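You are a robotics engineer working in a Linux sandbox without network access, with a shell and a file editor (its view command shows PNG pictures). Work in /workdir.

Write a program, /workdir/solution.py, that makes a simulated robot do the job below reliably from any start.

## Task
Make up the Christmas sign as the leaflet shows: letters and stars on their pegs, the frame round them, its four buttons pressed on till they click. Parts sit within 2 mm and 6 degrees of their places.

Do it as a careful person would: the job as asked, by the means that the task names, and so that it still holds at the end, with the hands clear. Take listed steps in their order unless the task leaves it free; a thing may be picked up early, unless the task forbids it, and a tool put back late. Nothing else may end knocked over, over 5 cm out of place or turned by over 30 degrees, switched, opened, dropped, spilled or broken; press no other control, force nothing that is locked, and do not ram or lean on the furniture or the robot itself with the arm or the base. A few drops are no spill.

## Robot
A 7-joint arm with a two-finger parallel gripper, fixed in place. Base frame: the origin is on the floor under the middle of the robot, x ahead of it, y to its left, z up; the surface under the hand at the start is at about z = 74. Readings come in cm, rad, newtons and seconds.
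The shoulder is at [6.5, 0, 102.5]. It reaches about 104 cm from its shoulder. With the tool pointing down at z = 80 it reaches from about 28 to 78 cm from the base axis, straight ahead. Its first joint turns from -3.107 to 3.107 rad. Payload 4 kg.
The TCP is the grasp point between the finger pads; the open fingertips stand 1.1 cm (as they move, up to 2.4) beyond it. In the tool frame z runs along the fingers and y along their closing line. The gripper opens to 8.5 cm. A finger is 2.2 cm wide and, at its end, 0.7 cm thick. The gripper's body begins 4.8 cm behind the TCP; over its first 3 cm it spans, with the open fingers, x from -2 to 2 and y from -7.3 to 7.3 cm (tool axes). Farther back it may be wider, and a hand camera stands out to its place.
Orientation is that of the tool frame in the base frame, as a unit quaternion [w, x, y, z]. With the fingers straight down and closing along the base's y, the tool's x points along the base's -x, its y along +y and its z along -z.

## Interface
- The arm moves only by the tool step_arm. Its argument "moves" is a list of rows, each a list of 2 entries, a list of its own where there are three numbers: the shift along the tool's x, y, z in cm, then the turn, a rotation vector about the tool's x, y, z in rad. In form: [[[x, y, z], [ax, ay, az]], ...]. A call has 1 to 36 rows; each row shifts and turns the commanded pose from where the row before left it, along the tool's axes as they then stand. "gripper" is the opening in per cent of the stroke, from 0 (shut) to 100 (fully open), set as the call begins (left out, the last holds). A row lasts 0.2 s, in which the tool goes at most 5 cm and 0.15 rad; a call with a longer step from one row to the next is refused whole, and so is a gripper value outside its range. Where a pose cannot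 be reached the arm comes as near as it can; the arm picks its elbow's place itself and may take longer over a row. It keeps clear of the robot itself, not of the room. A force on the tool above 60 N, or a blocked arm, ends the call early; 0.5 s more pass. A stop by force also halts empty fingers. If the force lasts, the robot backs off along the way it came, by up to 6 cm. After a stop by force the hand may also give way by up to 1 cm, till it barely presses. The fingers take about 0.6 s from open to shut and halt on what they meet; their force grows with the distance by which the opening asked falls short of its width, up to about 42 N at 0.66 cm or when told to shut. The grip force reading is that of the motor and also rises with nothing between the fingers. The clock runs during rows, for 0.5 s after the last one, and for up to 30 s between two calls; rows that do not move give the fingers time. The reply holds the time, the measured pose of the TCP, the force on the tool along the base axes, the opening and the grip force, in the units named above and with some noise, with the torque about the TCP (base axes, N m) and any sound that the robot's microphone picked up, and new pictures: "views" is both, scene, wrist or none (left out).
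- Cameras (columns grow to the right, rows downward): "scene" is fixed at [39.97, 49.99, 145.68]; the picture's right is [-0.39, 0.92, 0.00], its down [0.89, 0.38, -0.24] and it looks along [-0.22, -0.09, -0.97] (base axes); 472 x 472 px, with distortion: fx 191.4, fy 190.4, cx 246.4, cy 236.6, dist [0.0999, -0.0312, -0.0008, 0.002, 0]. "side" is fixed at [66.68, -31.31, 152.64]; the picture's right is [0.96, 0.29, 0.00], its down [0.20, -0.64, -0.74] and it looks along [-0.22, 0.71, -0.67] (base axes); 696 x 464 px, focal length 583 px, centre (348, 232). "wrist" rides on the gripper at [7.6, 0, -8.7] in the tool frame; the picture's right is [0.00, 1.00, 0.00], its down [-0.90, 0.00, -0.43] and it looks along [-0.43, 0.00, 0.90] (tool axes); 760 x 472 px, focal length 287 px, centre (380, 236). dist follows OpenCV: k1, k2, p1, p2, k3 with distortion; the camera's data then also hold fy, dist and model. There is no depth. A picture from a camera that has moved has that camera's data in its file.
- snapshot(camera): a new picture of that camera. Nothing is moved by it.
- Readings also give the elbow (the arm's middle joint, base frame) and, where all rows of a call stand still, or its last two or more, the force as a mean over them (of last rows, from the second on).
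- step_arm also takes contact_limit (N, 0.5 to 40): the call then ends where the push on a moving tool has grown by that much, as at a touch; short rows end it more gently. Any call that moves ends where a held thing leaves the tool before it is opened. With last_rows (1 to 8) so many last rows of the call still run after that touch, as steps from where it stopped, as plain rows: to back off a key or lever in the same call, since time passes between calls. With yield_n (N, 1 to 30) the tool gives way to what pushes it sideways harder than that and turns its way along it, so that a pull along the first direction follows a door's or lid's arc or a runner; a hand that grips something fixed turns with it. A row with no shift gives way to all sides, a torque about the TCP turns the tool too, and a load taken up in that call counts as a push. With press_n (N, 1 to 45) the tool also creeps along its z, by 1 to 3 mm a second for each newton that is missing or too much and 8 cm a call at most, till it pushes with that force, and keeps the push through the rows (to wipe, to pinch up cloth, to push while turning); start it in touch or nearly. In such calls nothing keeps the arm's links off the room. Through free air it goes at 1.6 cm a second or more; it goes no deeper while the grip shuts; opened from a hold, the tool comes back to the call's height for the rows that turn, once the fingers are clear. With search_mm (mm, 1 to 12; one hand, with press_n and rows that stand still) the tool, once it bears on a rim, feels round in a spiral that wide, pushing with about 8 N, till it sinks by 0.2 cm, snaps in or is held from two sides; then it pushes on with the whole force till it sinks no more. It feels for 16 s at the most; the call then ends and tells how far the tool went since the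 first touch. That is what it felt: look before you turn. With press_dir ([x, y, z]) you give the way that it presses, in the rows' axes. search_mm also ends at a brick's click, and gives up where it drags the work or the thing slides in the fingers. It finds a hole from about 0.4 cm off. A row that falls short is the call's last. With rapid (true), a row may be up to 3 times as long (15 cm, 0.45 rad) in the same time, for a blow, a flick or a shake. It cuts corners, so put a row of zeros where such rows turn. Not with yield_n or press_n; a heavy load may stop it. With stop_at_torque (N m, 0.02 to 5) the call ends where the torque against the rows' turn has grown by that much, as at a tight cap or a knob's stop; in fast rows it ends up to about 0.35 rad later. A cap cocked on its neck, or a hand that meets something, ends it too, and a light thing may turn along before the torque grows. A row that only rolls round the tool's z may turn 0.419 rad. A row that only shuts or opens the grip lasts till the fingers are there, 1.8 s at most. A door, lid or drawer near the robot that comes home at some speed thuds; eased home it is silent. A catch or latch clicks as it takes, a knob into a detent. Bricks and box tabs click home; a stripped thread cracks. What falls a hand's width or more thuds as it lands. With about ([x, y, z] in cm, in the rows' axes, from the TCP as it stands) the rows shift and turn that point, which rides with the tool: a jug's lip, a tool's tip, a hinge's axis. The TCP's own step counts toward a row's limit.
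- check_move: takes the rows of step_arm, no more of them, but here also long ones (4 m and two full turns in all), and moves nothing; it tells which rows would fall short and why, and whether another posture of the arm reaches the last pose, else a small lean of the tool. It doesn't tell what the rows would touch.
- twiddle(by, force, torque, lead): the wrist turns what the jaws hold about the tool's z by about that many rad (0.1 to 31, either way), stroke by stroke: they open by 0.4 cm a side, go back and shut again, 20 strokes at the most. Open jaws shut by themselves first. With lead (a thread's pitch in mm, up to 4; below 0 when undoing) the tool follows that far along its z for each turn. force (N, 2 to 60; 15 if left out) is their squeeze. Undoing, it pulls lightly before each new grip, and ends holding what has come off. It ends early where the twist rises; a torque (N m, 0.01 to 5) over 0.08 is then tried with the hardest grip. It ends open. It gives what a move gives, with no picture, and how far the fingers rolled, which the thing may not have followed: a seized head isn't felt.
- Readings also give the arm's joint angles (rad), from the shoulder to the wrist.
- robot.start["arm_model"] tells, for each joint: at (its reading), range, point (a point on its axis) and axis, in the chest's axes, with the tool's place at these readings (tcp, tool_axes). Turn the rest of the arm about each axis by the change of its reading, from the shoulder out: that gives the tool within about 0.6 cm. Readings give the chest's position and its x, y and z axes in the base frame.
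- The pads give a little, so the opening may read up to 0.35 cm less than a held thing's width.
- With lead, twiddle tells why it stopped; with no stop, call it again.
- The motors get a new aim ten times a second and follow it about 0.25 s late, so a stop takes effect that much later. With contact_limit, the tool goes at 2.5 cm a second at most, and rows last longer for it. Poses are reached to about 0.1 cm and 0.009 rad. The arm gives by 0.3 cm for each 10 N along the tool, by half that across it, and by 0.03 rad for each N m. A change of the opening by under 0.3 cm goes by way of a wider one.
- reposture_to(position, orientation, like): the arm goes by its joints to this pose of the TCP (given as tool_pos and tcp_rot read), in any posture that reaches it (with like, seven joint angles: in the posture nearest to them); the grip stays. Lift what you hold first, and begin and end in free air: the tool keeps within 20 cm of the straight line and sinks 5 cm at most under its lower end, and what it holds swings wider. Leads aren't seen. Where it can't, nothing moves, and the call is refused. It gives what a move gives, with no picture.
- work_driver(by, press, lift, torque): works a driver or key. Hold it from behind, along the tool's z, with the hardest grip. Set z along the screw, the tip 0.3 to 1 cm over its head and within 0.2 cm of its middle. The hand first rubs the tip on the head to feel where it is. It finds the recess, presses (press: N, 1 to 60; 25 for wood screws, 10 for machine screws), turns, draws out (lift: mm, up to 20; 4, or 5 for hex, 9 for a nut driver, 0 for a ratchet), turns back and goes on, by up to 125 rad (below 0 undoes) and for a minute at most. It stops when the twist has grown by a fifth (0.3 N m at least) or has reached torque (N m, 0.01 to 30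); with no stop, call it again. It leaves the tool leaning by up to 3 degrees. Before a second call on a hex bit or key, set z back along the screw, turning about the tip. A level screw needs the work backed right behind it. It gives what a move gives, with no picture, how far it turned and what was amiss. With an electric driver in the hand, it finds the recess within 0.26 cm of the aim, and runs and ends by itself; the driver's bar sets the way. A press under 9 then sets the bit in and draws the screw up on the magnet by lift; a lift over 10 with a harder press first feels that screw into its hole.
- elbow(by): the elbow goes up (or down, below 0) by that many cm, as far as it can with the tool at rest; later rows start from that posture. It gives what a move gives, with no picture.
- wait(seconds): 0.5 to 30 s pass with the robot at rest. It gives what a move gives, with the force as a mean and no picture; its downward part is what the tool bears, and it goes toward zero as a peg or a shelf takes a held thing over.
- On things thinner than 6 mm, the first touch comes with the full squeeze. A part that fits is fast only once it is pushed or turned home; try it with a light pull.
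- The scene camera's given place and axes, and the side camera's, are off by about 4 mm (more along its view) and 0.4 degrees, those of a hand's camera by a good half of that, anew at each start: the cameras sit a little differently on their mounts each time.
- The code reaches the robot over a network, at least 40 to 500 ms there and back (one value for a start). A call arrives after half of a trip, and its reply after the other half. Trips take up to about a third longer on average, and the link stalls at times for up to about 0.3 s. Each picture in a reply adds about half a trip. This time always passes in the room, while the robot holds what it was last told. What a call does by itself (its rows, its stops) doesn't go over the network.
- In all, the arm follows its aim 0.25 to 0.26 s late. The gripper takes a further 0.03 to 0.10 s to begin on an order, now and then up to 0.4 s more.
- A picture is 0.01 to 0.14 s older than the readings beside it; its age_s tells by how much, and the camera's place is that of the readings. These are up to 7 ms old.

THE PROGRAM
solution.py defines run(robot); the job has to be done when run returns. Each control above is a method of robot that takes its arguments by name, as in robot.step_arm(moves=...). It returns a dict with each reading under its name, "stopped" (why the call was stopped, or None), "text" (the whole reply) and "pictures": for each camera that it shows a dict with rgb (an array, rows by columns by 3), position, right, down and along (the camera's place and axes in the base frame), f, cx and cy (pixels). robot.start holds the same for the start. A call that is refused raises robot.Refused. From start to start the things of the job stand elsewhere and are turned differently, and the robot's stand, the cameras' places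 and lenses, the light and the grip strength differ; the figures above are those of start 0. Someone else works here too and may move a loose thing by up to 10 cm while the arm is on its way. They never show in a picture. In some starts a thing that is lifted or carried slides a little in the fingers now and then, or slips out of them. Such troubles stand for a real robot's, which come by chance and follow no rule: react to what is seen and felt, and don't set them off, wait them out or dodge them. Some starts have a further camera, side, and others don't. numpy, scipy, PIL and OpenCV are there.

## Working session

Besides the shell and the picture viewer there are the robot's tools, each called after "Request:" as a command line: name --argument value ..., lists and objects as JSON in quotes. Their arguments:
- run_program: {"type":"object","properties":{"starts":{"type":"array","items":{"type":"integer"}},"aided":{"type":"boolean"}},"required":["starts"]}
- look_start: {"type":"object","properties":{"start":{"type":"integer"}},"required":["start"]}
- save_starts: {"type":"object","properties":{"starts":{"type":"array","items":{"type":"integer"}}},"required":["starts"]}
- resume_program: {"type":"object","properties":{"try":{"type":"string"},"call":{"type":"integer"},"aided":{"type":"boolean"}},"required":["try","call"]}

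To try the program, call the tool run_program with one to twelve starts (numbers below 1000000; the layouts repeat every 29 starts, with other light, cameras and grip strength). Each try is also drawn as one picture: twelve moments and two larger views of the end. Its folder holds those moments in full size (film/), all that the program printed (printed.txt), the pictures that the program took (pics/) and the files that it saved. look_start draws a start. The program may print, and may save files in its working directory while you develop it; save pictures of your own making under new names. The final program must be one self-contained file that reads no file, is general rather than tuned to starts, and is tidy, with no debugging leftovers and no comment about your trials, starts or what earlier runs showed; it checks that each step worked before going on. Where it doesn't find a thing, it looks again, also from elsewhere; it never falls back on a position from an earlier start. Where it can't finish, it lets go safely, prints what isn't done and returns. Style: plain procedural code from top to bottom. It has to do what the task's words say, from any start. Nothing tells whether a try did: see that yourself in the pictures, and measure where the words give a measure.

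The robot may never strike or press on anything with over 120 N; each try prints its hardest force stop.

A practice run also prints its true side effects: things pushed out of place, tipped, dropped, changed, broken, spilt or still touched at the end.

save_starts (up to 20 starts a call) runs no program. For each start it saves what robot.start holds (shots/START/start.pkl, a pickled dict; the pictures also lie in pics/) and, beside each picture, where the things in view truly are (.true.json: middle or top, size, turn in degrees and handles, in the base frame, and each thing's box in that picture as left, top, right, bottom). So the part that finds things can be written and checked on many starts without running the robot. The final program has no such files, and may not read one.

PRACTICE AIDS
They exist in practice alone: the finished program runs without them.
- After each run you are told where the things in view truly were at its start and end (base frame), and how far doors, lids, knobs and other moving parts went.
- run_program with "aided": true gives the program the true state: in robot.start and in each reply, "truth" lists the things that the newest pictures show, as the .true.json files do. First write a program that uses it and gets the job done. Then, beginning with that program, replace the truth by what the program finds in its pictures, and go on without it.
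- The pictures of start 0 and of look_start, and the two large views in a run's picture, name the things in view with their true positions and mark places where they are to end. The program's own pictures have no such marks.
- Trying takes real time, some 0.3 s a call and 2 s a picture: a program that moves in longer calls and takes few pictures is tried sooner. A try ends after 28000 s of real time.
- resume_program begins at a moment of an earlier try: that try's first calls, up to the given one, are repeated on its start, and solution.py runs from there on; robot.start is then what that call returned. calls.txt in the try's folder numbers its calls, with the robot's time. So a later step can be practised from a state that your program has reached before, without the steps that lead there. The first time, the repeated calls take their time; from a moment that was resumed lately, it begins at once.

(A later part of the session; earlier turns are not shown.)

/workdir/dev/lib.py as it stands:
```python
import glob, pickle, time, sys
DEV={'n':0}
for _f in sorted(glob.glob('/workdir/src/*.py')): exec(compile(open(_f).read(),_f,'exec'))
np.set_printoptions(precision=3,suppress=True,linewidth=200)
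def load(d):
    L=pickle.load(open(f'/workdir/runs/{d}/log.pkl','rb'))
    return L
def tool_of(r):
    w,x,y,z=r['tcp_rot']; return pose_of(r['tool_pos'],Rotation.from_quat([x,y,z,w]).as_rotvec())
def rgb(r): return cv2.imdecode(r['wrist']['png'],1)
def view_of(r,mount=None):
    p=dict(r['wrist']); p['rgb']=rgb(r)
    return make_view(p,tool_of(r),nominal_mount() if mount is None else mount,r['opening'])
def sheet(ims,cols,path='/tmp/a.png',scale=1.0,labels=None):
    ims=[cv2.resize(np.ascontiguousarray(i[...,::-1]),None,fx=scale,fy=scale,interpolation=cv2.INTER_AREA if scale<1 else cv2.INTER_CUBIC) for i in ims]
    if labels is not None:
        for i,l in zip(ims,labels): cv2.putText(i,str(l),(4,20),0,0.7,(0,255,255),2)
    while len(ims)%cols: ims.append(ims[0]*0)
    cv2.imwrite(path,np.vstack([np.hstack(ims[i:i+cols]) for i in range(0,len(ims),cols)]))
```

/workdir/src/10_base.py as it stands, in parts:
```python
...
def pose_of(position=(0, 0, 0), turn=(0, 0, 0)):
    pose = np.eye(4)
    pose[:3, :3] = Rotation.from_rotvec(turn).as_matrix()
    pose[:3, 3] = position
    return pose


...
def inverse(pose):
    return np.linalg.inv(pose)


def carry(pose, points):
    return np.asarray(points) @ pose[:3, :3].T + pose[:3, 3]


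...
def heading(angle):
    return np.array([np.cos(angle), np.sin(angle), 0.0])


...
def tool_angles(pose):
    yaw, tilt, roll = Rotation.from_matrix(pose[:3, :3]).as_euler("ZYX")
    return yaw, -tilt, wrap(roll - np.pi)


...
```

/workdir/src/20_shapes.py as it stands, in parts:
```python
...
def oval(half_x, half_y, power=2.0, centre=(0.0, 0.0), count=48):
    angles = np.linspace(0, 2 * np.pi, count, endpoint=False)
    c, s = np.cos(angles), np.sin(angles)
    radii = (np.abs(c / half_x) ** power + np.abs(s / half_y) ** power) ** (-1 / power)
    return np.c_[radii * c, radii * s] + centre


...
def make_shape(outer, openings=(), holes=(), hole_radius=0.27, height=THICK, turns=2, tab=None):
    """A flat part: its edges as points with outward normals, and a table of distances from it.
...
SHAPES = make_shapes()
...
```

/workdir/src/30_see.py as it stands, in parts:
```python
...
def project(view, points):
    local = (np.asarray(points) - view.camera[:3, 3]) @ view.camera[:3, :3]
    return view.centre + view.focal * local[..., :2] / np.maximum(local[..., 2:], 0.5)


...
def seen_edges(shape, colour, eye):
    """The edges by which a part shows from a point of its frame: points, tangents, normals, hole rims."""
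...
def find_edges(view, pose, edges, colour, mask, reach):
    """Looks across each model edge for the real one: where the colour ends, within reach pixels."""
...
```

```bash
cd /workdir; grep -v -E '^(tool_pos|tcp_rot|contact_f|mean f|torque|opening|grip_f|joint|elbow|chest)' runs/007_start2/printed.txt | awk '/settle/{printf "%s", " s" $2 "/" $3; s=1; next} {if(s)print ""; s=0; print}' | cut -c1-170 | head -190
```

```text
   board fit 629 638 marks 18 18
   board [46.54 43.21 74.  ] -43.6
   board fit 574 581 marks 14 14
   elbow [1.218, 0.836, 0.236, 1.326, 0.244, 1.101, -1.929] (np.float64(0.07544073825001968), np.float64(0.003046356888280283))
   board fit 481 491 marks 13 13
   board fit 520 528 marks 16 16
   board fit 500 507 marks 13 13
   elbow [0.843, 0.768, -0.028, 1.36, 0.199, 1.014, 1.536] (np.float64(0.04111108967484091), np.float64(0.0016105015144521491))
   board fit 570 577 marks 14 14
   calibration [ 0.171 -0.069 -0.209 -0.051  0.011  0.012  0.199  0.035  0.036 -0.012] [0.15, 0.17, 0.14, 0.14, 0.19]
survey 6 missing [] loose 17 leaflet True clutter 26203
red H t 104.2 cost 0.7 grip [-1.4  0.   2.4] [ 3.14 -0.    0.  ] [ 1.2  0.7  0.   0.9 -0.   1.2  0. ]
   pregrasp 18 1.0 [0.039 0.002]
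 s0.136/0.0022 s0.036/0.0064
   grip 5.0 5.0 39.0 [-0.6 -0.2  0.6] [0.091 0.006]
   in hand 24 0.97 [ 0.06 -0.   -0.03] [0.    0.002 0.   ] | free 0.99 [ 0.12 -0.   -0.1 ] [-0.001 -0.006 -0.001]
   board fit 295 300 marks 7 7
   board off [ 0.007  0.034 -0.017] [ 0.001  -0.0008 -0.0002]
 s0.07/0.0039 s0.09/0.0111 s0.084/0.0078 s0.048/0.0021
   insert True [ 0.03 -0.04  0.07] [ 0.1  0.1 -0.4] [0.   0.03 0.02] 5.0
   verify 31 0.98 [-0.   -0.03 -0.05] [ 0.     0.002 -0.001]
red O t 142.0 cost 0.3 grip [0.  0.  2.4] [ 0. -0.  0.] [ 1.1  1.   0.4  1.  -0.4  1.2 -1.5]
   pregrasp 32 0.99 [0.039 0.002]
 s0.059/0.0057
   grip 4.91 4.96 38.9 [-0.1  0.2 -0.3] [0.062 0.006]
   in hand 37 0.89 [0.02 0.   0.05] [ 0.     0.004 -0.   ] | free 0.88 [0.09 0.   0.13] [ 0.001 -0.002  0.   ]
   board fit 312 315 marks 8 8
   board off [-0.009 -0.008  0.006] [-0.0007  0.0013  0.0001]
 s0.049/0.0053 s0.086/0.0066 s0.036/0.0108 s0.04/0.0061
   insert True [-0.02 -0.01  0.05] [-0.7  0.4  0.4] [-0.06  0.    0.01] 4.91
   verify 44 0.96 [-0.06 -0.02  0.14] [-0.001  0.002 -0.003]
green H t 169.7 cost 0.6 grip [1.4 0.  2.4] [ 0. -0.  0.] [ 0.7  1.  -0.3  1.1  0.3  1.1  1.3]
   pregrasp 45 1.0 [0.041 0.001]
 s0.113/0.0033
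   grip 4.99 5.0 38.8 [-0.4 -0.2 -0.2] [0.13  0.005]
   in hand 50 1.0 [-0.01  0.    0.01] [-0.001  0.002  0.002] | free 1.0 [-0.01  0.    0.01] [-0.004  0.004  0.003]
   board fit 276 279 marks 7 7
   board off [ 0.039 -0.005 -0.001] [0.0001 0.0005 0.0006]
 s0.064/0.0051 s0.04/0.0055 s0.08/0.0054 s0.088/0.0057
   insert True [-0.01 -0.06  0.03] [ 1.1 -0.1  0.5] [ 0.02  0.03 -0.03] 4.99
   verify 57 0.93 [ 0.01 -0.06  0.03] [ 0.003  0.003 -0.003]
green O t 198.3 cost 0.3 grip [0.  0.  2.4] [ 0. -0.  0.] [ 0.9  1.   0.4  1.1 -0.4  1.2 -1.3]
   pregrasp 58 0.97 [0.072 0.009]
 s0.024/0.0001
   grip 4.9 4.96 38.6 [ 0.5 -0.1  0.3] [0.033 0.   ]
   in hand 63 0.85 [0.05 0.   0.05] [-0.     0.005 -0.001] | free 0.87 [ 0.12 -0.    0.14] [ 0.    -0.001  0.001]
   board fit 240 244 marks 6 6
   board off [-0.002 -0.036  0.005] [-0.0003 -0.0005 -0.0017]
 s0.057/0.004 s0.042/0.004 s0.065/0.0119 s0.021/0.0043
   insert True [-0.01 -0.01  0.08] [-0.4  1.1 -0.4] [ 0.06 -0.01 -0.02] 4.9
   verify 70 0.94 [-0.07 -0.02  0.18] [-0.001  0.001 -0.003]
white H t 226.2 cost 0.5 grip [1.4 0.  2.4] [ 0. -0.  0.] [ 0.5  1.  -0.4  1.   0.3  1.2  1.5]
   pregrasp 71 1.0 [0.074 0.004]
 s0.048/0.0099
   grip 5.0 5.0 38.1 [-0.8  0.6  0.5] [0.055 0.008]
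   in hand 76 0.72 [-0.01  0.01 -0.  ] [0.001 0.005 0.003] | free 0.7 [-0.13  0.02 -0.11] [ 0.007  0.021 -0.001]
   board fit 254 257 marks 6 6
   board off [-0.007  0.002  0.011] [-0.0001 -0.0003 -0.    ]
 s0.156/0.0079 s0.049/0.0061 s0.067/0.0073 s0.072/0.0064
   insert True [ 0.01 -0.    0.06] [-0.1 -0.4  0.7] [ 0.   -0.01 -0.01] 5.0
   verify 83 1.0 [ 0.06  0.02 -0.04] [-0.002 -0.007  0.001]
white O t 254.5 cost 0.5 grip [0.  0.  2.4] [ 3.14 -0.    0.  ] [ 0.7  0.9 -0.4  1.4  0.3  1.   1.2]
   pregrasp 84 0.88 [0.044 0.001]
 s0.134/0.0023 s0.127/0.0023 s0.066/0.0023
   grip 4.91 4.96 38.9 [0.4 0.2 1. ] [0.061 0.002]
   in hand 91 0.74 [ 0.02 -0.    0.03] [-0.001 -0.005 -0.001] | free 0.74 [-0.09 -0.    0.16] [-0.003  0.006 -0.002]
   board fit 274 277 marks 5 5
   board off [ 0.014 -0.006  0.024] [0.0003 0.0008 0.0001]
 s0.104/0.0068 s0.05/0.0049 s0.038/0.0059 s0.084/0.006
   insert True [0.04 0.04 0.05] [ 0.5 -1.1  1. ] [0.03 0.   0.01] 4.91
   verify 98 1.0 [0.06 0.01 0.18] [-0.     0.007  0.001]
yellow star t 286.0 cost 0.0 grip [0.  0.3 2.5] [ 0. -0.  0.] [ 1.   0.8  0.4  1.4 -0.4  1.  -1.3]
   pregrasp 99 0.9 [0.04  0.002]
 s0.098/0.0046
   grip 4.18 4.18 38.2 [-0.2 -0.3 -0.2] [0.146 0.006]
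   in hand 104 0.86 [-0.03  0.   -0.02] [ 0.    -0.001  0.011] | free 0.9 [-0.1  0.  -0.1] [ 0.001 -0.007  0.011]
   board fit 204 205 marks 6 6
   board off [0.032 0.03  0.011] [ 0.0012  0.0012 -0.0001]
 s0.08/0.0076 s0.046/0.0071 s0.046/0.007 s0.08/0.007
   insert True [-0.07 -0.05  0.  ] [-0.2  0.3 -1. ] [ 0.04 -0.03  0.  ] 4.18
   verify 111 0.85 [-0.03 -0.05 -0.  ] [-0.018  0.018 -0.01 ]
yellow star t 312.2 cost 0.3 grip [ 0.  -0.4  2.6] [0.63 0.12 0.  ] [ 1.   0.8  0.1  1.4 -0.1  0.9 -0.4]
   pregrasp 112 0.7 [0.062 0.007]
 s0.067/0.004
   grip 4.17 4.18 38.2 [ 0.3 -0.9 -0.5] [0.121 0.004]
   in hand 117 0.85 [-0.01 -0.01 -0.01] [-0.002  0.001  0.016] | free 0.85 [-0.03 -0.05 -0.05] [-0.034  0.01   0.026]
   board fit 215 217 marks 6 6
   board off [-0.036 -0.024  0.02 ] [0.0004 0.0005 0.0012]
 s0.114/0.0043 s0.067/0.006 s0.041/0.0083 s0.049/0.0043
   insert True [ 0.01  0.   -0.02] [-0.2  0.3 -1.3] [-0.03 -0.01 -0.03] 4.17
   verify 124 0.82 [ 0.01 -0.04 -0.03] [-0.015 -0.038  0.007]
brown long strip t 338.2 cost 1.2 grip [6.8 0.  2.8] [ 0.   -0.15  0.  ] [ 0.6  0.8 -0.1  1.5 -0.   0.8  0.5]
   pregrasp 125 0.95 [0.034 0.   ]
 s0.061/0.0055
   grip 1.8 1.8 38.1 [-0.7  0.7 -0.8] [0.12  0.006]
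   in hand 130 0.81 [ 0.01 -0.02  0.  ] [ 0.     0.001 -0.001] | free 0.81 [ 0.   -0.02  0.  ] [ 0.001  0.002 -0.001]
   board fit 157 162 marks 5 5
   board off [ 0.044  0.033 -0.015] [ 0.0006  0.0004 -0.0018]
 s0.14/0.009 s0.065/0.0072 s0.055/0.009 s0.041/0.0062
   stop: stopped in row 18: the force on the tool changed by as much as was asked; the commanded pose now lies on the row's line, as far along as the tool got |  [ 0.1 -0
   insert False [0.06 0.02 0.56] [ 0.1 -0.1  0.7] [ 0.01 -0.01  0.  ] 1.8
   verify 137 0.9 [0.03 0.11 1.16] [-0.013  0.077 -0.005]
brown long strip t 374.2 cost 0.9 grip [4.4 0.  2.7] [ 0. -0.  0.] [ 0.7  1.1  0.3  0.7 -0.4  1.4 -1.3]
   pregrasp 138 1.0 [0.014 0.   ]
 s0.049/0.0046
   grip 1.78 1.8 38.6 [ 0.5 -1.   0.2] [0.135 0.002]
   in hand 143 0.91 [-0.03  0.01  0.01] [ 0.001 -0.    -0.003] | free 0.92 [-0.04  0.01  0.05] [ 0.003  0.001 -0.003]
   board fit 132 132 marks 5 5
   board off [ 0.018 -0.006  0.001] [0.0001 0.0003 0.0017]
 s0.045/0.0029 s0.055/0.0061 s0.082/0.0042 s0.103/0.0042
   insert True [-0.02  0.05 -0.01] [-0.1  0.5  0.1] [ 0.    0.01 -0.05] 1.78
   verify 150 0.86 [-0.04  0.02  0.08] [0.005 0.006 0.002]
brown short strip t 410.1 cost 0.1 grip [0.  0.  2.7] [ 0. -0.  0.] [ 1.   0.8  0.4  1.6 -0.4  0.9 -1.2]
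   pregrasp 151 0.97 [0.058 0.001]
 s0.09/0.0025
   grip 1.78 1.8 38.7 [ 0.9 -0.4 -0.4] [0.106 0.002]
   in hand 156 0.81 [ 0.02 -0.01  0.01] [0.    0.003 0.001] | free 0.81 [ 0.02 -0.01  0.02] [-0.     0.004  0.001]
   board fit 109 110 marks 5 5
   board off [ 0.008 -0.011 -0.002] [-0.0004  0.0002  0.0003]
 s0.23/0.0101 s0.09/0.0102 s0.405/0.0226 s0.106/0.004
   insert True [-0.02 -0.05  0.29] [-0.3 -0.3  5.2] [-0.25  0.18  0.05] 1.78
   verify 163 0.86 [-0.07 -0.02  0.39] [-0.052 -0.031  0.001]
brown short strip t 437.9 cost 0.1 grip [0.  0.  2.7] [ 0. -0.  0.] [ 1.   0.9  0.   1.2 -0.   1.  -0.2]
   pregrasp 164 1.0 [0.02  0.001]
 s0.016/0.0026
   grip 1.81 1.8 39.1 [ 0.5 -0.4 -0.6] [0.036 0.003]
   in hand 169 0.81 [-0.02 -0.    0.02] [ 0.     0.001 -0.001] | free 0.81 [-0.02 -0.    0.03] [ 0.001 -0.    -0.001]
   board fit 103 103 marks 5 5
   board off [ 0.022  0.004 -0.013] [ 0.0003 -0.0002  0.0028]
 s0.095/0.002 s0.047/0.002 s0.048/0.002 s0.056/0.0057
   insert True [-0.01 -0.02  0.05] [-0.7 -0.3 -0.6] [-0.02  0.02  0.02] 1.81
   verify 176 0.88 [-0.03 -0.    0.03] [ 0.006 -0.007 -0.   ]
red button t 463.3 cost 0.5 grip [0.  0.  2.7] [ 0.39 -0.    0.  ] [ 0.6  0.9  0.   1.2 -0.   1.   0.2]
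   pregrasp 177 1.0 [0.055 0.017]
 s0.034/0.0026
   grip 1.61 1.6 38.9 [-0.3 -0.7  0.2] [0.107 0.003]
   in hand 182 0.75 [-0.03 -0.03  0.  ] [-0.    -0.    -0.005] | free 0.71 [0.15 0.06 0.16] [ 0.048 -0.093 -0.169]
   board fit 73 73 marks 4 4
   board off [ 0.017 -0.046 -0.014] [ 0.0001 -0.0001  0.0018]
 s0.04/0.0029
   insert True [ 0.02 -0.02  0.11] [-1.2  0.6  2.1] [ 0.03 -0.01  0.04] 1.61
   press [ 0.05  0.06 -0.36] t: 496.4
heard: snap
   verify 187 0.78 [0.03 0.1  0.01] [-0.021 -0.052 -0.   ]
red button t 500.4 cost 0.5 grip [0.  0.  2.7] [ 1.57 -0.    0.  ] [ 1.1  1.2  0.4  0.7 -0.4  1.3 -1.6]
   pregrasp 188 0.9 [0.064 0.079]
 s0.078/0.0049
   grip 1.57 1.6 39.0 [0.3 0.8 0.3] [0.108 0.005]
   in hand 193 0.48 [-0.01 -0.04 -0.  ] [-0.     0.    -0.019] | free 0.48 [-0.   -0.25 -0.32] [ 0.072 -0.002  0.023]
   board fit 71 76 marks 3 3
   board off [-0.785  0.07  -0.005] [-0.0002  0.0001  0.0369]
 s0.198/0.0069 s0.055/0.0038 s0.042/0.0062
   insert True [ 0.09 -0.01  0.22] [ 3.  -0.5  2. ] [ 0.02 -0.05 -0.02] 1.57
   press [ 0.21  0.01 -0.33] t: 537.4
   verify 200 0.22 [0.01 0.05 0.41] [-0.039  0.005  0.001]
red button t 541.7 cost 0.0 grip [0.  0.  2.7] [ 1.18 -0.    0.  ] [ 0.5  1.2 -0.4  0.6  0.4  1.3  1.7]
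   pregrasp 201 0.92 [0.032 0.01 ]
 s0.058/0.0028
   grip 1.6 1.6 38.6 [-0.2 -0.6 -0.4] [0.102 0.002]
   in hand 206 0.8 [0.03 0.   0.01] [ 0.    -0.     0.004] | free 0.8 [0.07 0.11 0.1 ] [ 0.068 -0.034 -0.013]
   board fit 6 61 marks 0 2
   TROUBLE the board isn't where it was
   board fit 180 180 marks 11 11
   board [44.85 44.48 74.04] -36.7
   in hand 208 0.48 [-0.04 -0.05 -0.  ] [ 0.    -0.    -0.001] | free 0.6 [-0.12 -0.24 -0.28] [ 0.035 -0.023  0.021]
   board fit 67 67 marks 2 2
   board off [-0.03  -0.15  -0.004] [0.0001 0.0001 0.0051]
 s0.191/0.0064 s0.075/0.0022 s0.094/0.0022 s0.038/0.0022
   insert True [-0.03  0.05  0.02] [-0.2 -0.7 -2.7] [ 0.06 -0.01 -0.01] 1.6
   press [ 0.06  0.24 -0.2 ] t: 574.9
   verify 216 0.57 [-0.11  0.08 -0.3 ] [ 0.024 -0.068  0.   ]
red button t 578.7 cost 0.1 grip [0.  0.  2.7] [ 0.39 -0.    0.  ] [ 1.1  0.7 -0.   1.6  0.   0.8 -0.6]
   pregrasp 217 0.98 [0.074 0.007]
 s0.125/0.0073 s0.099/0.0046
   grip 1.59 1.6 38.7 [-0.4  0.8  1.4] [0.083 0.005]
   in hand 223 0.62 [-0.01  0.    0.01] [ 0.    -0.     0.006] | free 0.62 [0.2  0.08 0.23] [ 0.041 -0.084 -0.089]
   board fit 73 73 marks 1 2
   TROUBLE the board isn't where it was
   board fit 184 184 marks 11 11
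   board [44.81 44.63 74.04] -36.7
   in hand 225 0.38 [-0.02 -0.02  0.  ] [-0.    -0.     0.013] | free 0.72 [0.22 0.08 0.22] [ 0.036 -0.104  0.095]
   board fit 76 77 marks 2 2
   board off [ 0.015 -0.107  0.012] [-0.0002  0.0003 -0.0045]
 s0.053/0.0084 s0.06/0.0067 s0.073/0.0061 s0.032/0.0061
   insert True [-0.02  0.02  0.08] [-0.6 -1.7  1.6] [-0.06  0.09  0.  ] 1.56
   press [ 0.07  0.13 -0.31] t: 614.7
   verify 233 0.98 [-0.    0.04 -0.1 ] [ 0.042  0.026 -0.003]
real 1122 cpu 103
```

View /workdir/runs/007_start2/film.png

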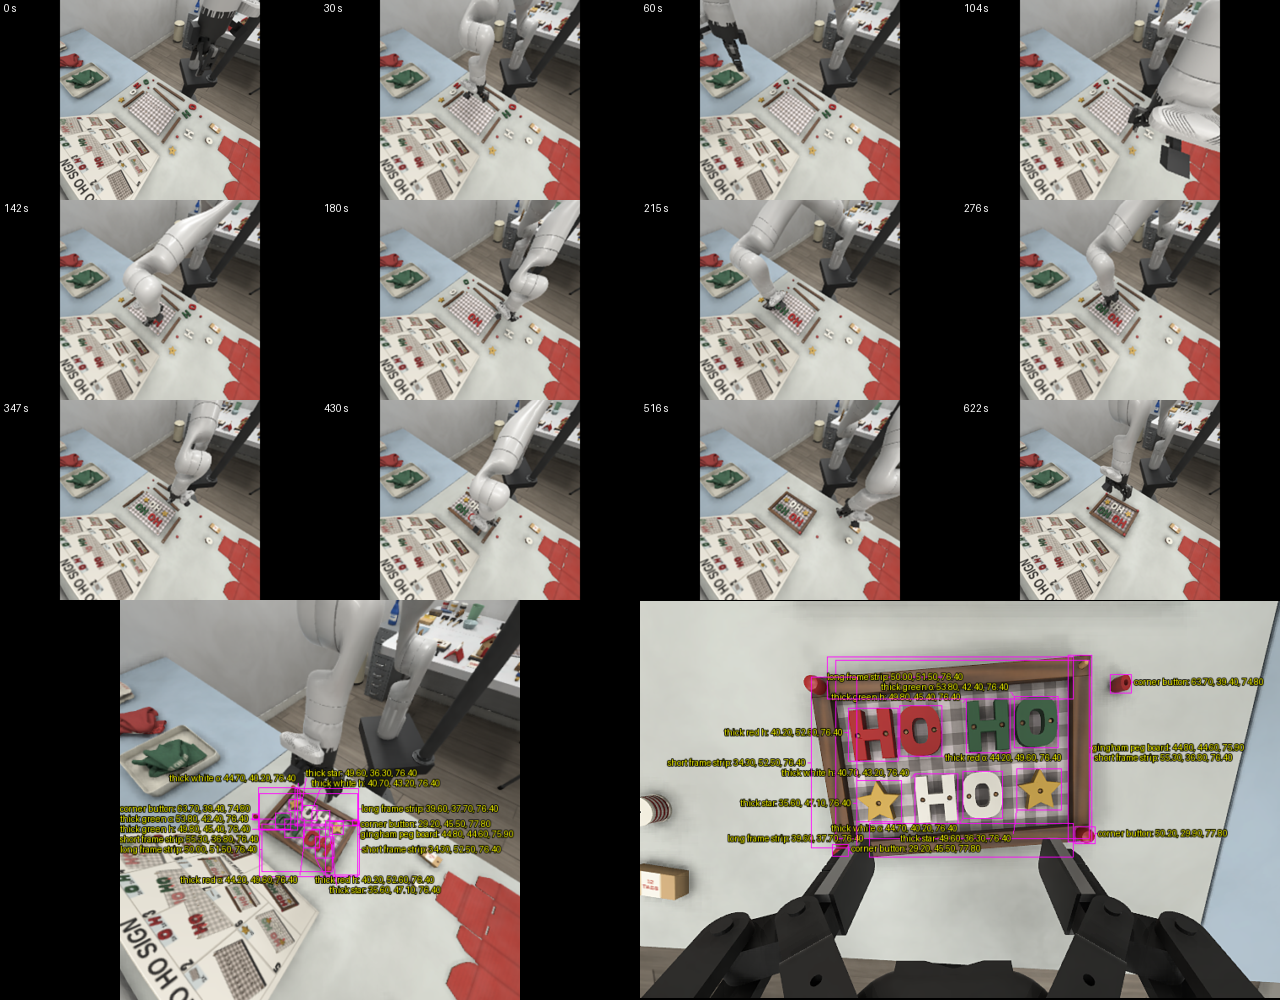

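```bash
cd /workdir/dev; cat > calls.py <<'E'
from lib import *
d=sys.argv[1]; L=load(d)
for i in range(int(sys.argv[2]),min(int(sys.argv[3])+1,len(L))):
    r=L[i]; n,kw=r['call']; m=np.array(kw.get('moves',np.zeros((0,2,3))))
    print(i,r['t'],n[:4],len(m),m[:,0].sum(0).round(2),{k:(round(v,1) if isinstance(v,float) else v) for k,v in kw.items() if k not in('moves','views','press_dir','position','orientation','like')},'->',r['tool_pos'],np.array(tool_angles(tool_of(r))),'F',r['contact_force'],r['opening'],r.get('heard',''),(r['stopped'] or '')[:int(sys.argv[4]) if len(sys.argv)>4 else 40],'PIC' if 'wrist' in r else '')
E
python3 calls.py 007_start2 182 201; python3 calls.py 007_start2 130 137;python3 calls.py 007_start2 156 163
cat > show.py <<'E'
from lib import *
d=sys.argv[1]; L=load(d); D=pickle.load(open(f'/workdir/runs/{d}/dev.pkl','rb')); ims=[]; ids=[int(a) for a in sys.argv[2].split(',')]
mount=D['job']['mount']
crop=[int(a) for a in sys.argv[3].split(',')] if len(sys.argv)>3 else [0,760,0,472]
sc=float(sys.argv[4]) if len(sys.argv)>4 else 0.66
for i in ids:
    v=view_of(L[i],mount); im=cv2.resize(v.rgb.astype(np.uint8),None,fx=sc,fy=sc,interpolation=cv2.INTER_CUBIC if sc>1 else cv2.INTER_AREA)
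    for n,kind,pose,_ in D.get('fits',[]):
        if n==i:
            e=seen_edges(SHAPES[kind],'red',carry(inverse(pose),v.camera[:3,3]))[0]
            for u in (project(v,carry(pose,e))+0.5)*sc: cv2.circle(im,(int(u[0]),int(u[1])),0,(0,255,255),-1)
    ims.append(im[int(crop[2]*sc):int(crop[3]*sc),int(crop[0]*sc):int(crop[1]*sc)])
sheet(ims,max(1,min(len(ims),1540//ims[0].shape[1])),labels=ids)
E
python3 show.py 007_start2 182,187,193,200,206,216,130,137,163
```

```text
182 488.9 step 19 [ -9.17 -37.46  -2.07] {} -> [43.23, 58.4, 81.43] [-0.752 -0.001  0.004] F [0.5, -0.4, 0.2] 1.61   PIC
183 490.6 step 3 [0.06 0.14 0.44] {} -> [43.21, 58.24, 80.97] [-0.752 -0.001  0.004] F [-0.5, -1.3, 0.0] 1.61   
184 493.3 step 10 [-0.   0.   1.2] {'contact_limit': 10} -> [43.2, 58.24, 79.9] [-0.752 -0.004  0.005] F [-1.2, 0.6, 2.1] 1.61   
185 496.4 step 12 [0. 0. 0.] {'press_n': 25} -> [43.23, 58.32, 79.43] [-0.749 -0.005  0.013] F [-5.0, -4.9, 24.1] 1.61 snap  
186 498.8 step 3 [0. 0. 0.] {'gripper': 27.2} -> [43.23, 58.31, 79.43] [-0.747 -0.006  0.01 ] F [0.2, 0.0, -0.1] 2.3   
187 500.4 step 5 [-0.02 -0.04 -3.  ] {} -> [43.19, 58.17, 80.5] [-0.756  0.003  0.003] F [0.5, -0.2, 0.6] 2.3   PIC
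188 515.5 step 24 [-27.73   1.14   2.25] {'gripper': 27.1} -> [13.8, 49.76, 78.49] [ 1.421 -0.01   0.001] F [-0.5, 0.2, 0.2] 2.3   PIC
189 517.0 step 3 [ 0.04  0.08 -0.2 ] {} -> [13.94, 49.83, 78.75] [ 1.421 -0.003  0.003] F [-0.5, -0.4, 0.5] 2.3   
190 519.5 step 9 [-0.02 -0.    2.  ] {'contact_limit': 6} -> [13.88, 49.72, 76.76] [ 1.421 -0.003  0.003] F [1.0, 0.3, 0.0] 2.3   
191 521.2 step 4 [0. 0. 0.] {'gripper': 0.0} -> [13.88, 49.72, 76.76] [ 1.421 -0.003  0.003] F [0.3, 0.8, 0.3] 1.57   
192 522.5 step 3 [ 0.02  0.   -2.5 ] {} -> [13.91, 49.77, 79.25] [ 1.418 -0.003  0.003] F [-0.2, 0.2, -1.2] 1.57   
193 527.3 step 20 [-21.86  38.17  -0.48] {} -> [62.22, 39.91, 79.73] [ 2.379 -0.012  0.013] F [-1.3, -0.1, 3.2] 1.57   PIC
194 529.0 step 4 [ 1.01  0.33 -1.24] {} -> [61.59, 40.96, 80.86] [2.435 0.002 0.005] F [0.0, 0.4, 0.3] 1.57   
195 530.3 step 3 [-0.16 -0.   -0.11] {} -> [61.77, 40.83, 80.96] [ 2.435 -0.004  0.   ] F [-0.6, 0.7, -0.4] 1.57   
196 531.6 step 3 [ 0.05 -0.01 -0.  ] {} -> [61.68, 40.85, 80.97] [ 2.444 -0.004  0.001] F [0.3, -0.9, 0.4] 1.57   
197 534.3 step 10 [-0.   -0.01  1.2 ] {'contact_limit': 10} -> [61.81, 40.84, 79.98] [ 2.444 -0.007 -0.005] F [3.0, -0.5, 2.0] 1.57   
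198 537.4 step 12 [0. 0. 0.] {'press_n': 25} -> [61.93, 40.86, 79.43] [ 2.441 -0.011 -0.01 ] F [-2.7, -4.7, 25.3] 1.57   
199 540.0 step 3 [0. 0. 0.] {'gripper': 26.7} -> [61.88, 40.83, 79.45] [ 2.444 -0.011 -0.01 ] F [0.5, -0.1, 0.5] 2.31   
200 541.7 step 5 [-0.03  0.03 -3.  ] {} -> [61.66, 40.9, 80.5] [ 2.441 -0.003  0.001] F [-0.3, 0.6, -0.4] 2.31   PIC
201 546.5 step 16 [ 24.3  -20.4    1.97] {'gripper': 27.1} -> [31.52, 60.8, 78.65] [ 1.145 -0.011  0.012] F [-0.5, 0.2, 0.2] 2.31   PIC
130 360.9 step 31 [16.25 10.02 -4.93] {} -> [57.49, 44.57, 81.63] [-0.76  -0.152  0.004] F [-0.2, 0.4, 0.1] 1.8   PIC
131 362.7 step 3 [ 0.2  -0.1   0.69] {} -> [57.55, 44.47, 80.87] [-0.768 -0.142  0.005] F [0.3, 0.0, -0.5] 1.8   
132 364.0 step 3 [-0.03 -0.13 -0.04] {} -> [57.67, 44.57, 80.96] [-0.769 -0.156  0.006] F [0.9, 0.2, 0.0] 1.8   
133 365.3 step 3 [-0.03  0.02  0.05] {} -> [57.62, 44.62, 80.95] [-0.758 -0.148 -0.001] F [-0.3, 0.3, -1.2] 1.8   
134 366.6 step 3 [0.04 0.02 0.03] {} -> [57.63, 44.61, 80.94] [-0.769 -0.154  0.007] F [-0.4, 0.3, -0.1] 1.8   
135 371.0 step 18 [0.37 0.02 2.37] {'contact_limit': 10} -> [57.69, 44.6, 79.07] [-0.769 -0.165  0.007] F [0.1, -0.1, 0.7] 1.8  stopped in row 18: the force on the tool 
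136 372.5 step 3 [0. 0. 0.] {'gripper': 29.4} -> [57.69, 44.6, 79.07] [-0.769 -0.165  0.007] F [-0.8, -0.1, 0.0] 2.47   
137 374.2 step 5 [-0.49 -0.02 -2.96] {} -> [57.76, 44.6, 82.04] [-0.769 -0.165  0.007] F [0.1, -1.0, -0.9] 2.47   PIC
156 425.5 step 13 [ -1.86 -30.72  -1.55] {} -> [37.44, 52.31, 80.92] [ 0.815 -0.002  0.001] F [-0.1, 0.1, -1.3] 1.78   PIC
157 427.1 step 3 [-0.2   0.03  0.6 ] {} -> [37.34, 52.26, 80.52] [0.808 0.011 0.004] F [-1.0, 0.5, 3.5] 1.78   
158 428.4 step 3 [-0.1   0.07  0.19] {} -> [37.35, 52.13, 80.41] [0.812 0.011 0.004] F [0.6, 1.6, 3.9] 1.78   
159 429.7 step 3 [-0.02 -0.03  0.08] {} -> [37.26, 52.0, 79.95] [ 0.808 -0.02  -0.007] F [0.0, 1.4, 0.3] 1.78   
160 431.0 step 3 [ 0.14 -0.05 -0.37] {} -> [37.25, 52.06, 80.33] [0.807 0.004 0.   ] F [-0.5, 0.1, -0.4] 1.78   
161 434.3 step 13 [-0.01  0.    1.8 ] {'contact_limit': 10} -> [37.3, 52.09, 78.82] [ 0.81  -0.002  0.001] F [-0.3, -0.3, 5.2] 1.78   
162 436.2 step 3 [0. 0. 0.] {'gripper': 29.2} -> [37.3, 52.08, 78.83] [ 0.81  -0.003 -0.003] F [0.1, -0.5, 0.0] 2.47   
163 437.9 step 5 [ 0.01 -0.   -3.  ] {} -> [37.32, 52.09, 81.59] [0.81  0.002 0.006] F [0.0, -0.5, -0.5] 2.47   PIC
```

View /tmp/a.png

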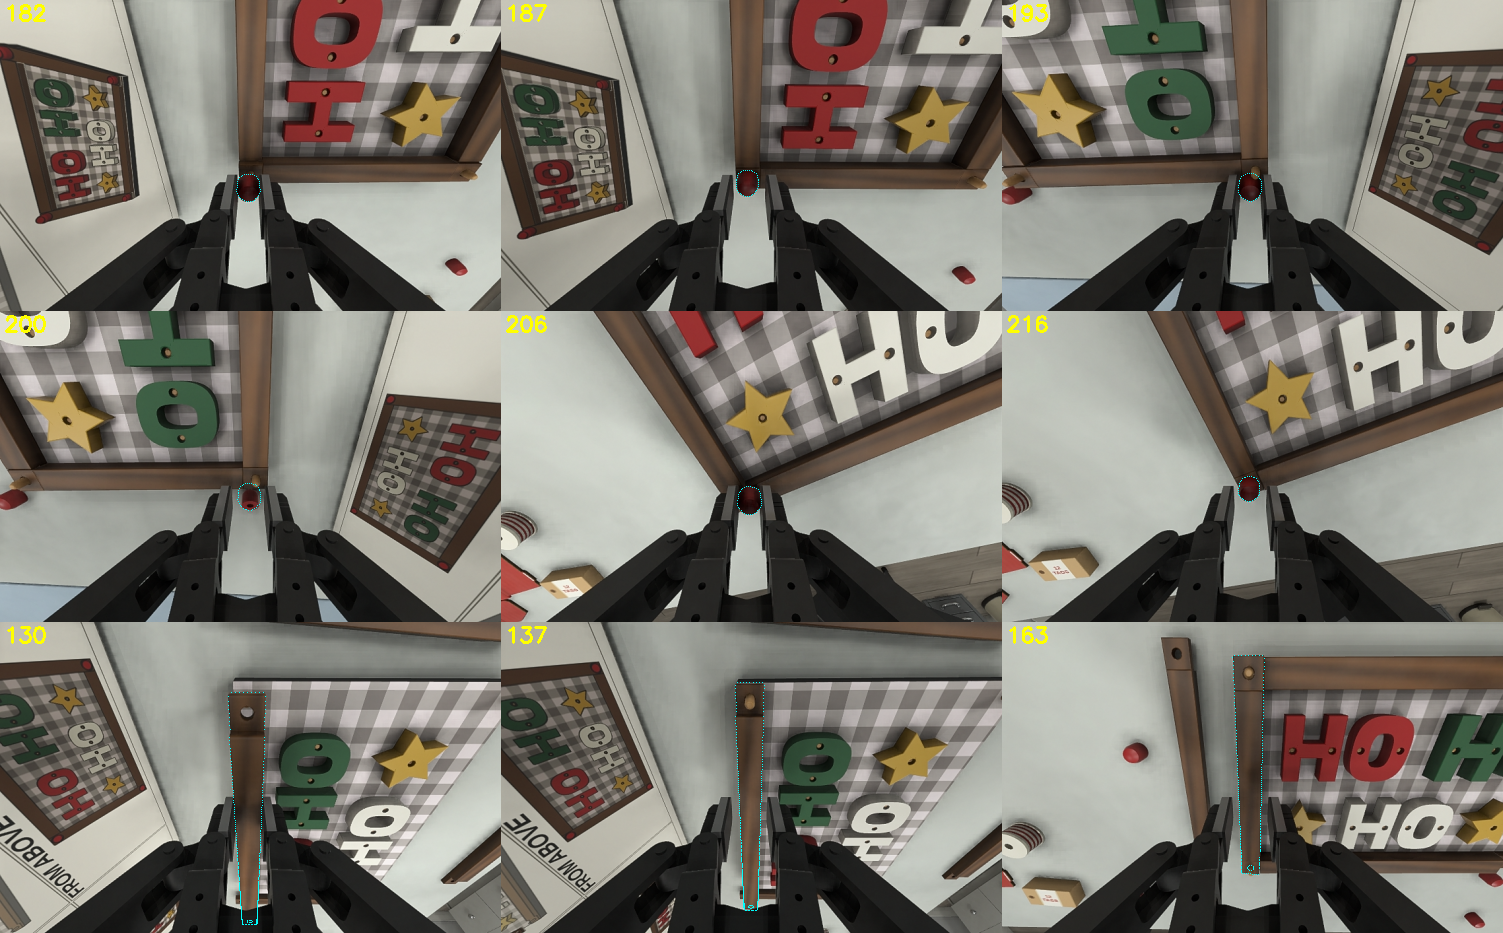

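```bash
cd /workdir/dev; cat > t10.py <<'E'
from lib import *
L=load('007_start2')
for i in (185,186): print([l for l in L[i]['text'].split('\n') if not l.startswith(('chest','elbow','joint'))])
aim=None
for i,r in enumerate(L[:136]):
    n,kw=r['call']
    if n=='reposture_to':
        w,x,y,z=kw['orientation']; aim=pose_of(kw['position'],Rotation.from_quat([x,y,z,w]).as_rotvec())
    elif n=='step_arm' and aim is not None:
        for s,t in kw['moves']: aim=aim@pose_of(s,t)
    if i in list(range(24,31))+list(range(63,70))+list(range(130,135)):
        T=tool_of(r); print(i,'cmd',aim[:3,3].round(2),np.array(tool_angles(aim)),'err',(T-aim)[:3,3].round(2),np.array(tool_angles(T))-np.array(tool_angles(aim)),np.array(r['joint angles']))
E
python3 t10.py
```

```text
['t: 496.4', 'tool_pos: [43.23, 58.32, 79.43]', 'tcp_rot: [-0.007, 0.931, -0.366, 0.0]', 'contact_force: [-5.0, -4.9, 24.1]', 'mean force: [-5.02, -4.79, 20.35]', 'torque: [-0.15, 0.11, 0.05]', 'opening: 1.61', 'grip_force: 38.9', 'heard: snap']
['t: 498.8', 'tool_pos: [43.23, 58.31, 79.43]', 'tcp_rot: [-0.006, 0.931, -0.365, -0.001]', 'contact_force: [0.2, 0.0, -0.1]', 'mean force: [0.1, 0.64, 0.48]', 'torque: [0.0, -0.02, 0.01]', 'opening: 2.3', 'grip_force: 0.0']
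24 cmd [44.13 50.55 79.93] [-0.76   0.004 -0.005] err [0.08 0.05 0.07] [0.001 0.002 0.001] [ 1.114  1.028  0.45   1.045 -0.415  1.155 -1.449]
25 cmd [44.12 50.46 79.49] [-0.761  0.    -0.005] err [0.07 0.03 0.13] [0.002 0.006 0.001] [ 1.114  1.03   0.449  1.054 -0.417  1.147 -1.447]
26 cmd [44.14 50.49 79.43] [-0.763 -0.003 -0.006] err [0.07 0.01 0.04] [-0.006  0.001 -0.005] [ 1.107  1.035  0.447  1.045 -0.422  1.152 -1.45 ]
27 cmd [44.13 50.51 79.51] [-0.755  0.001  0.001] err [-0.    0.04  0.07] [-0.003 -0.002  0.001] [ 1.114  1.025  0.447  1.066 -0.421  1.131 -1.442]
28 cmd [44.21 50.48 79.49] [-0.758  0.004 -0.006] err [0.03 0.07 0.07] [-0.002  0.     0.001] [ 1.112  1.031  0.449  1.051 -0.415  1.147 -1.447]
29 cmd [44.21 50.48 78.19] [-0.758  0.004 -0.006] err [0.02 0.   0.14] [-0.002  0.     0.001] [ 1.112  1.047  0.443  1.061 -0.421  1.122 -1.443]
30 cmd [44.21 50.48 78.19] [-0.758  0.004 -0.006] err [0.02 0.   0.14] [-0.002  0.     0.001] [ 1.112  1.047  0.443  1.061 -0.421  1.122 -1.443]
63 cmd [55.37 39.84 79.92] [2.381 0.    0.   ] err [-0.06  0.05  0.15] [ 0.    -0.002 -0.001] [ 0.532  1.031 -0.353  1.031  0.335  1.129  1.513]
64 cmd [55.46 39.73 79.32] [2.379 0.006 0.001] err [-0.07  0.02  0.1 ] [ 0.002 -0.002  0.003] [ 0.527  1.044 -0.354  1.028  0.333  1.124  1.52 ]
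65 cmd [55.46 39.76 79.37] [ 2.378  0.006 -0.003] err [-0.06  0.01  0.14] [ 0.003 -0.001  0.007] [ 0.527  1.042 -0.354  1.028  0.333  1.126  1.52 ]
66 cmd [55.45 39.76 79.33] [ 2.377  0.006 -0.007] err [-0.06  0.06  0.09] [-0.004 -0.002 -0.003] [ 0.525  1.035 -0.353  1.049  0.333  1.101  1.506]
67 cmd [55.45 39.72 79.38] [2.384 0.007 0.003] err [-0.04  0.06  0.1 ] [-0.002 -0.002  0.001] [ 0.527  1.042 -0.354  1.028  0.333  1.126  1.52 ]
68 cmd [55.45 39.72 78.08] [2.384 0.007 0.003] err [-0.07  0.05  0.17] [-0.003  0.    -0.   ] [ 0.527  1.058 -0.353  1.038  0.337  1.1    1.517]
69 cmd [55.45 39.72 78.08] [2.384 0.007 0.003] err [-0.07  0.03  0.17] [-0.003  0.    -0.   ] [ 0.527  1.058 -0.353  1.038  0.337  1.1    1.517]
130 cmd [57.57 44.57 81.31] [-0.763 -0.151  0.005] err [-0.08 -0.    0.32] [ 0.003 -0.001 -0.001] [ 0.73   1.14   0.293  0.696 -0.424  1.37  -1.265]
131 cmd [57.71 44.58 80.59] [-0.767 -0.149  0.006] err [-0.16 -0.11  0.28] [-0.001  0.007 -0.001] [ 0.735  1.141  0.297  0.717 -0.422  1.344 -1.269]
132 cmd [57.78 44.69 80.64] [-0.763 -0.157  0.006] err [-0.11 -0.12  0.32] [-0.005  0.002  0.   ] [ 0.726  1.147  0.291  0.703 -0.428  1.354 -1.265]
133 cmd [57.74 44.7  80.59] [-0.759 -0.152  0.004] err [-0.12 -0.08  0.36] [ 0.     0.004 -0.005] [ 0.73   1.154  0.293  0.686 -0.422  1.368 -1.267]
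134 cmd [57.74 44.66 80.55] [-0.765 -0.154  0.01 ] err [-0.11 -0.05  0.39] [-0.004  0.    -0.003] [ 0.728  1.147  0.291  0.705 -0.428  1.351 -1.267]
```

```bash
cd /workdir/dev; python3 - <<'E'
from lib import *
L=load('007_start2')
print([(i,r['heard']) for i,r in enumerate(L) if r.get('heard')])
E
python3 calls.py 007_start2 212 216;  python3 calls.py 007_start2 229 234; python3 show.py 007_start2 76,91,104,112,182,187,223,233 290,470,200,360 2.1
```

```text
[(185, 'snap'), (208, 'snap'), (215, 'pop'), (217, 'snap'), (230, 'snap')]
212 569.1 step 3 [-0.05 -0.07  0.05] {} -> [29.15, 45.34, 80.78] [ 0.538 -0.     0.   ] F [0.8, 0.5, -6.0] 1.6   
213 571.8 step 10 [-0.03 -0.    1.2 ] {'contact_limit': 10} -> [29.13, 45.42, 79.63] [0.537 0.002 0.001] F [-0.2, -0.7, -2.7] 1.6   
214 574.9 step 12 [0. 0. 0.] {'press_n': 25} -> [29.22, 45.61, 79.41] [0.538 0.016 0.004] F [-2.5, -6.3, 25.3] 1.6   
215 576.8 step 3 [0. 0. 0.] {'gripper': 27.1} -> [29.25, 45.62, 79.43] [0.538 0.016 0.004] F [-0.1, -0.3, 0.0] 2.28 pop  
216 578.7 step 5 [ 0.05 -0.01 -3.  ] {} -> [29.15, 45.44, 80.92] [0.538 0.002 0.001] F [0.0, 0.3, 0.3] 2.28   PIC
229 608.9 step 3 [ 0.08 -0.01  0.01] {} -> [50.16, 29.95, 80.91] [1.297 0.002 0.009] F [0.5, -0.1, 0.4] 1.56   
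230 611.6 step 10 [-0.01 -0.    1.2 ] {'contact_limit': 10} -> [50.14, 29.94, 79.8] [ 1.297 -0.     0.   ] F [-0.6, -1.7, 1.6] 1.56 snap  
231 614.7 step 12 [0. 0. 0.] {'press_n': 25} -> [50.23, 30.05, 79.41] [ 1.301  0.002 -0.001] F [-4.5, -5.3, 24.8] 1.56   
232 617.1 step 3 [0. 0. 0.] {'gripper': 26.9} -> [50.21, 30.05, 79.41] [ 1.301  0.003 -0.002] F [-0.3, 0.3, 0.7] 2.29   
233 618.8 step 5 [ 0.  0. -3.] {} -> [50.16, 29.98, 80.95] [ 1.303 -0.002  0.004] F [0.4, 0.2, -0.2] 2.29   PIC
234 621.7 step 10 [  7.36 -12.19 -10.39] {'gripper': 100.0} -> [41.82, 40.95, 91.89] [ 0.852  0.295 -0.002] F [0.7, 0.5, -0.5] 8.51   PIC
```

View /tmp/a.png

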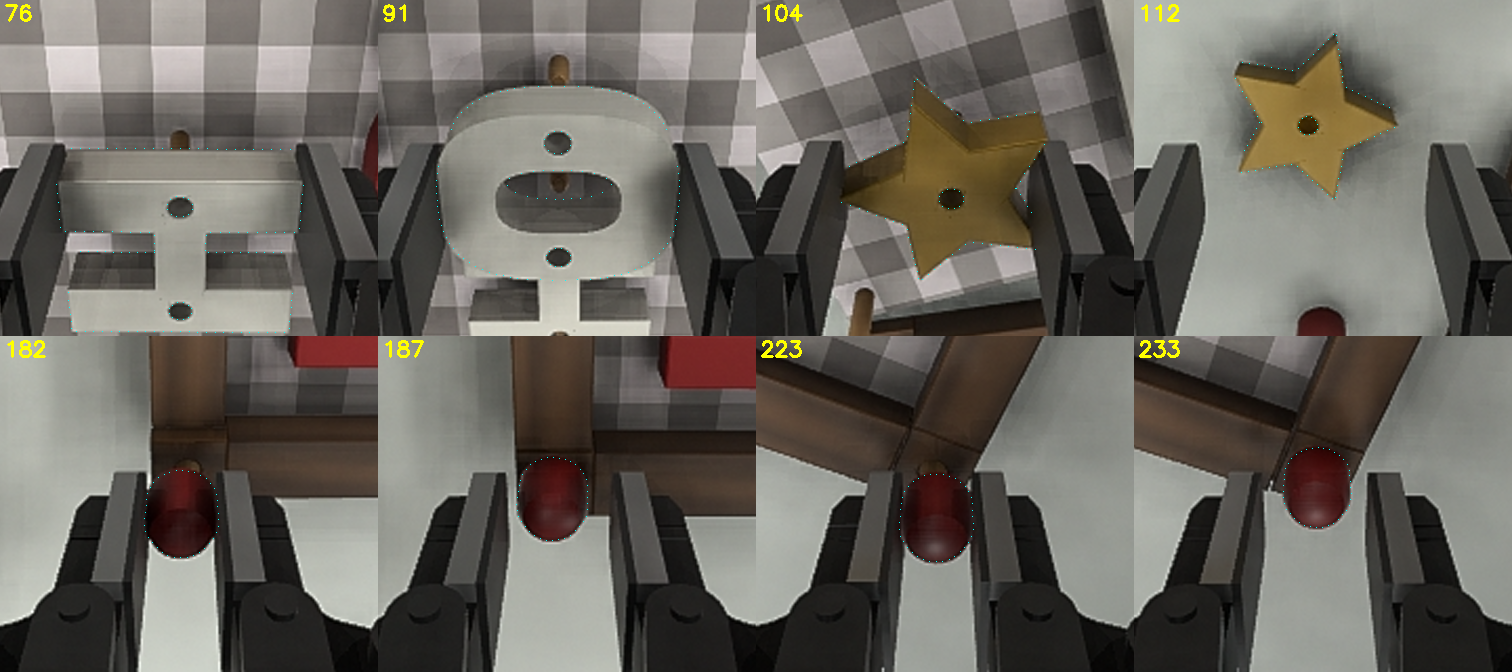

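```bash
cd /workdir/dev; cat > t11.py <<'E'
from lib import *
L=load('007_start2'); D=pickle.load(open('../runs/007_start2/dev.pkl','rb')); J=SimpleNamespace(**D['job'])
for p in J.loose:
    print(p.kind,p.colour,p.pose[:3,3],p.rating)
import lib
def mk(kind,x):
    pair=[(-1.45,0),(1.45,0)]
    if kind=='O': return make_shape(oval(x[0],x[1],x[2]),[oval(x[3],x[4],x[5],count=28)],pair)
    return make_shape(np.array([(x[0] if k%2==0 else x[1])*heading(np.pi/2+k*np.pi/5)[:2] for k in range(10)]),holes=[(0,0)],turns=5)
for kind,x in (('O',[2.08,2.48,2.7,.8,1.28,2.7]),('star',[2.4,1.2])):
  for n,k,pose,m in D['fits']:
    if k==kind and L[n]['tag']=='pregrasp':
        v=view_of(L[n],m); col={32:'red',58:'green',84:'white'}.get(n,'yellow')
        e=find_edges(v,pose,seen_edges(SHAPES[k],col,carry(inverse(pose),v.camera[:3,3])),col,v.clear,3)
        r=np.linalg.norm(e.points[:,:2],axis=1); a=np.degrees(np.arctan2(abs(e.points[:,1]),abs(e.points[:,0]))); out=(e.points[:,:2]*e.normals[:,:2]).sum(1)>0
        s=np.linalg.norm(pose[:3,3]-v.camera[:3,3])/287
        if kind=='O':
            for o in (True,False): print(n,o,np.array([np.median(e.offset[e.found&(out==o)&(a>=lo)&(a<lo+18)&(np.linalg.norm(abs(e.points[:,:2])-(1.45,0),axis=1)>.35)])*s for lo in range(0,90,18)]))
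        else: print(n,e.found.mean(),np.array([np.median(e.offset[e.found&(r>lo)&(r<lo+.3)])*s for lo in (0.1,1.2,1.5,1.8,2.1)]),np.percentile(abs(e.offset),[50,75,90]))
v=view_of(L[112],J.mount); w=view_of(L[99],J.mount)
sheet([np.dstack([u.maps['yellow']*255]*3).astype(np.uint8)[190:330,300:460] for u in (v,w)]+[u.rgb.astype(np.uint8)[190:330,300:460] for u in (v,w)],4,scale=2)
E
python3 t11.py 2>&1 | grep -v Warn
```

```text
button red [56.283 18.664 74.036] 0.7111122695149564
32 True [0.001 0.025 0.048 0.049 0.023]
32 False [ 0.013  0.001 -0.018 -0.037 -0.001]
58 True [0.024 0.03  0.051 0.051 0.027]
58 False [-0.006 -0.011 -0.015 -0.036  0.   ]
84 True [0.019 0.035 0.059 0.057 0.029]
84 False [ 0.008  0.008 -0.006 -0.026 -0.024]
99 0.9662921348314607 [-0.008 -0.015 -0.015 -0.007 -0.006] [0.187 0.34  0.772]
112 0.9666666666666667 [-0.016 -0.017 -0.017 -0.018 -0.006] [0.281 0.513 2.5  ]
```

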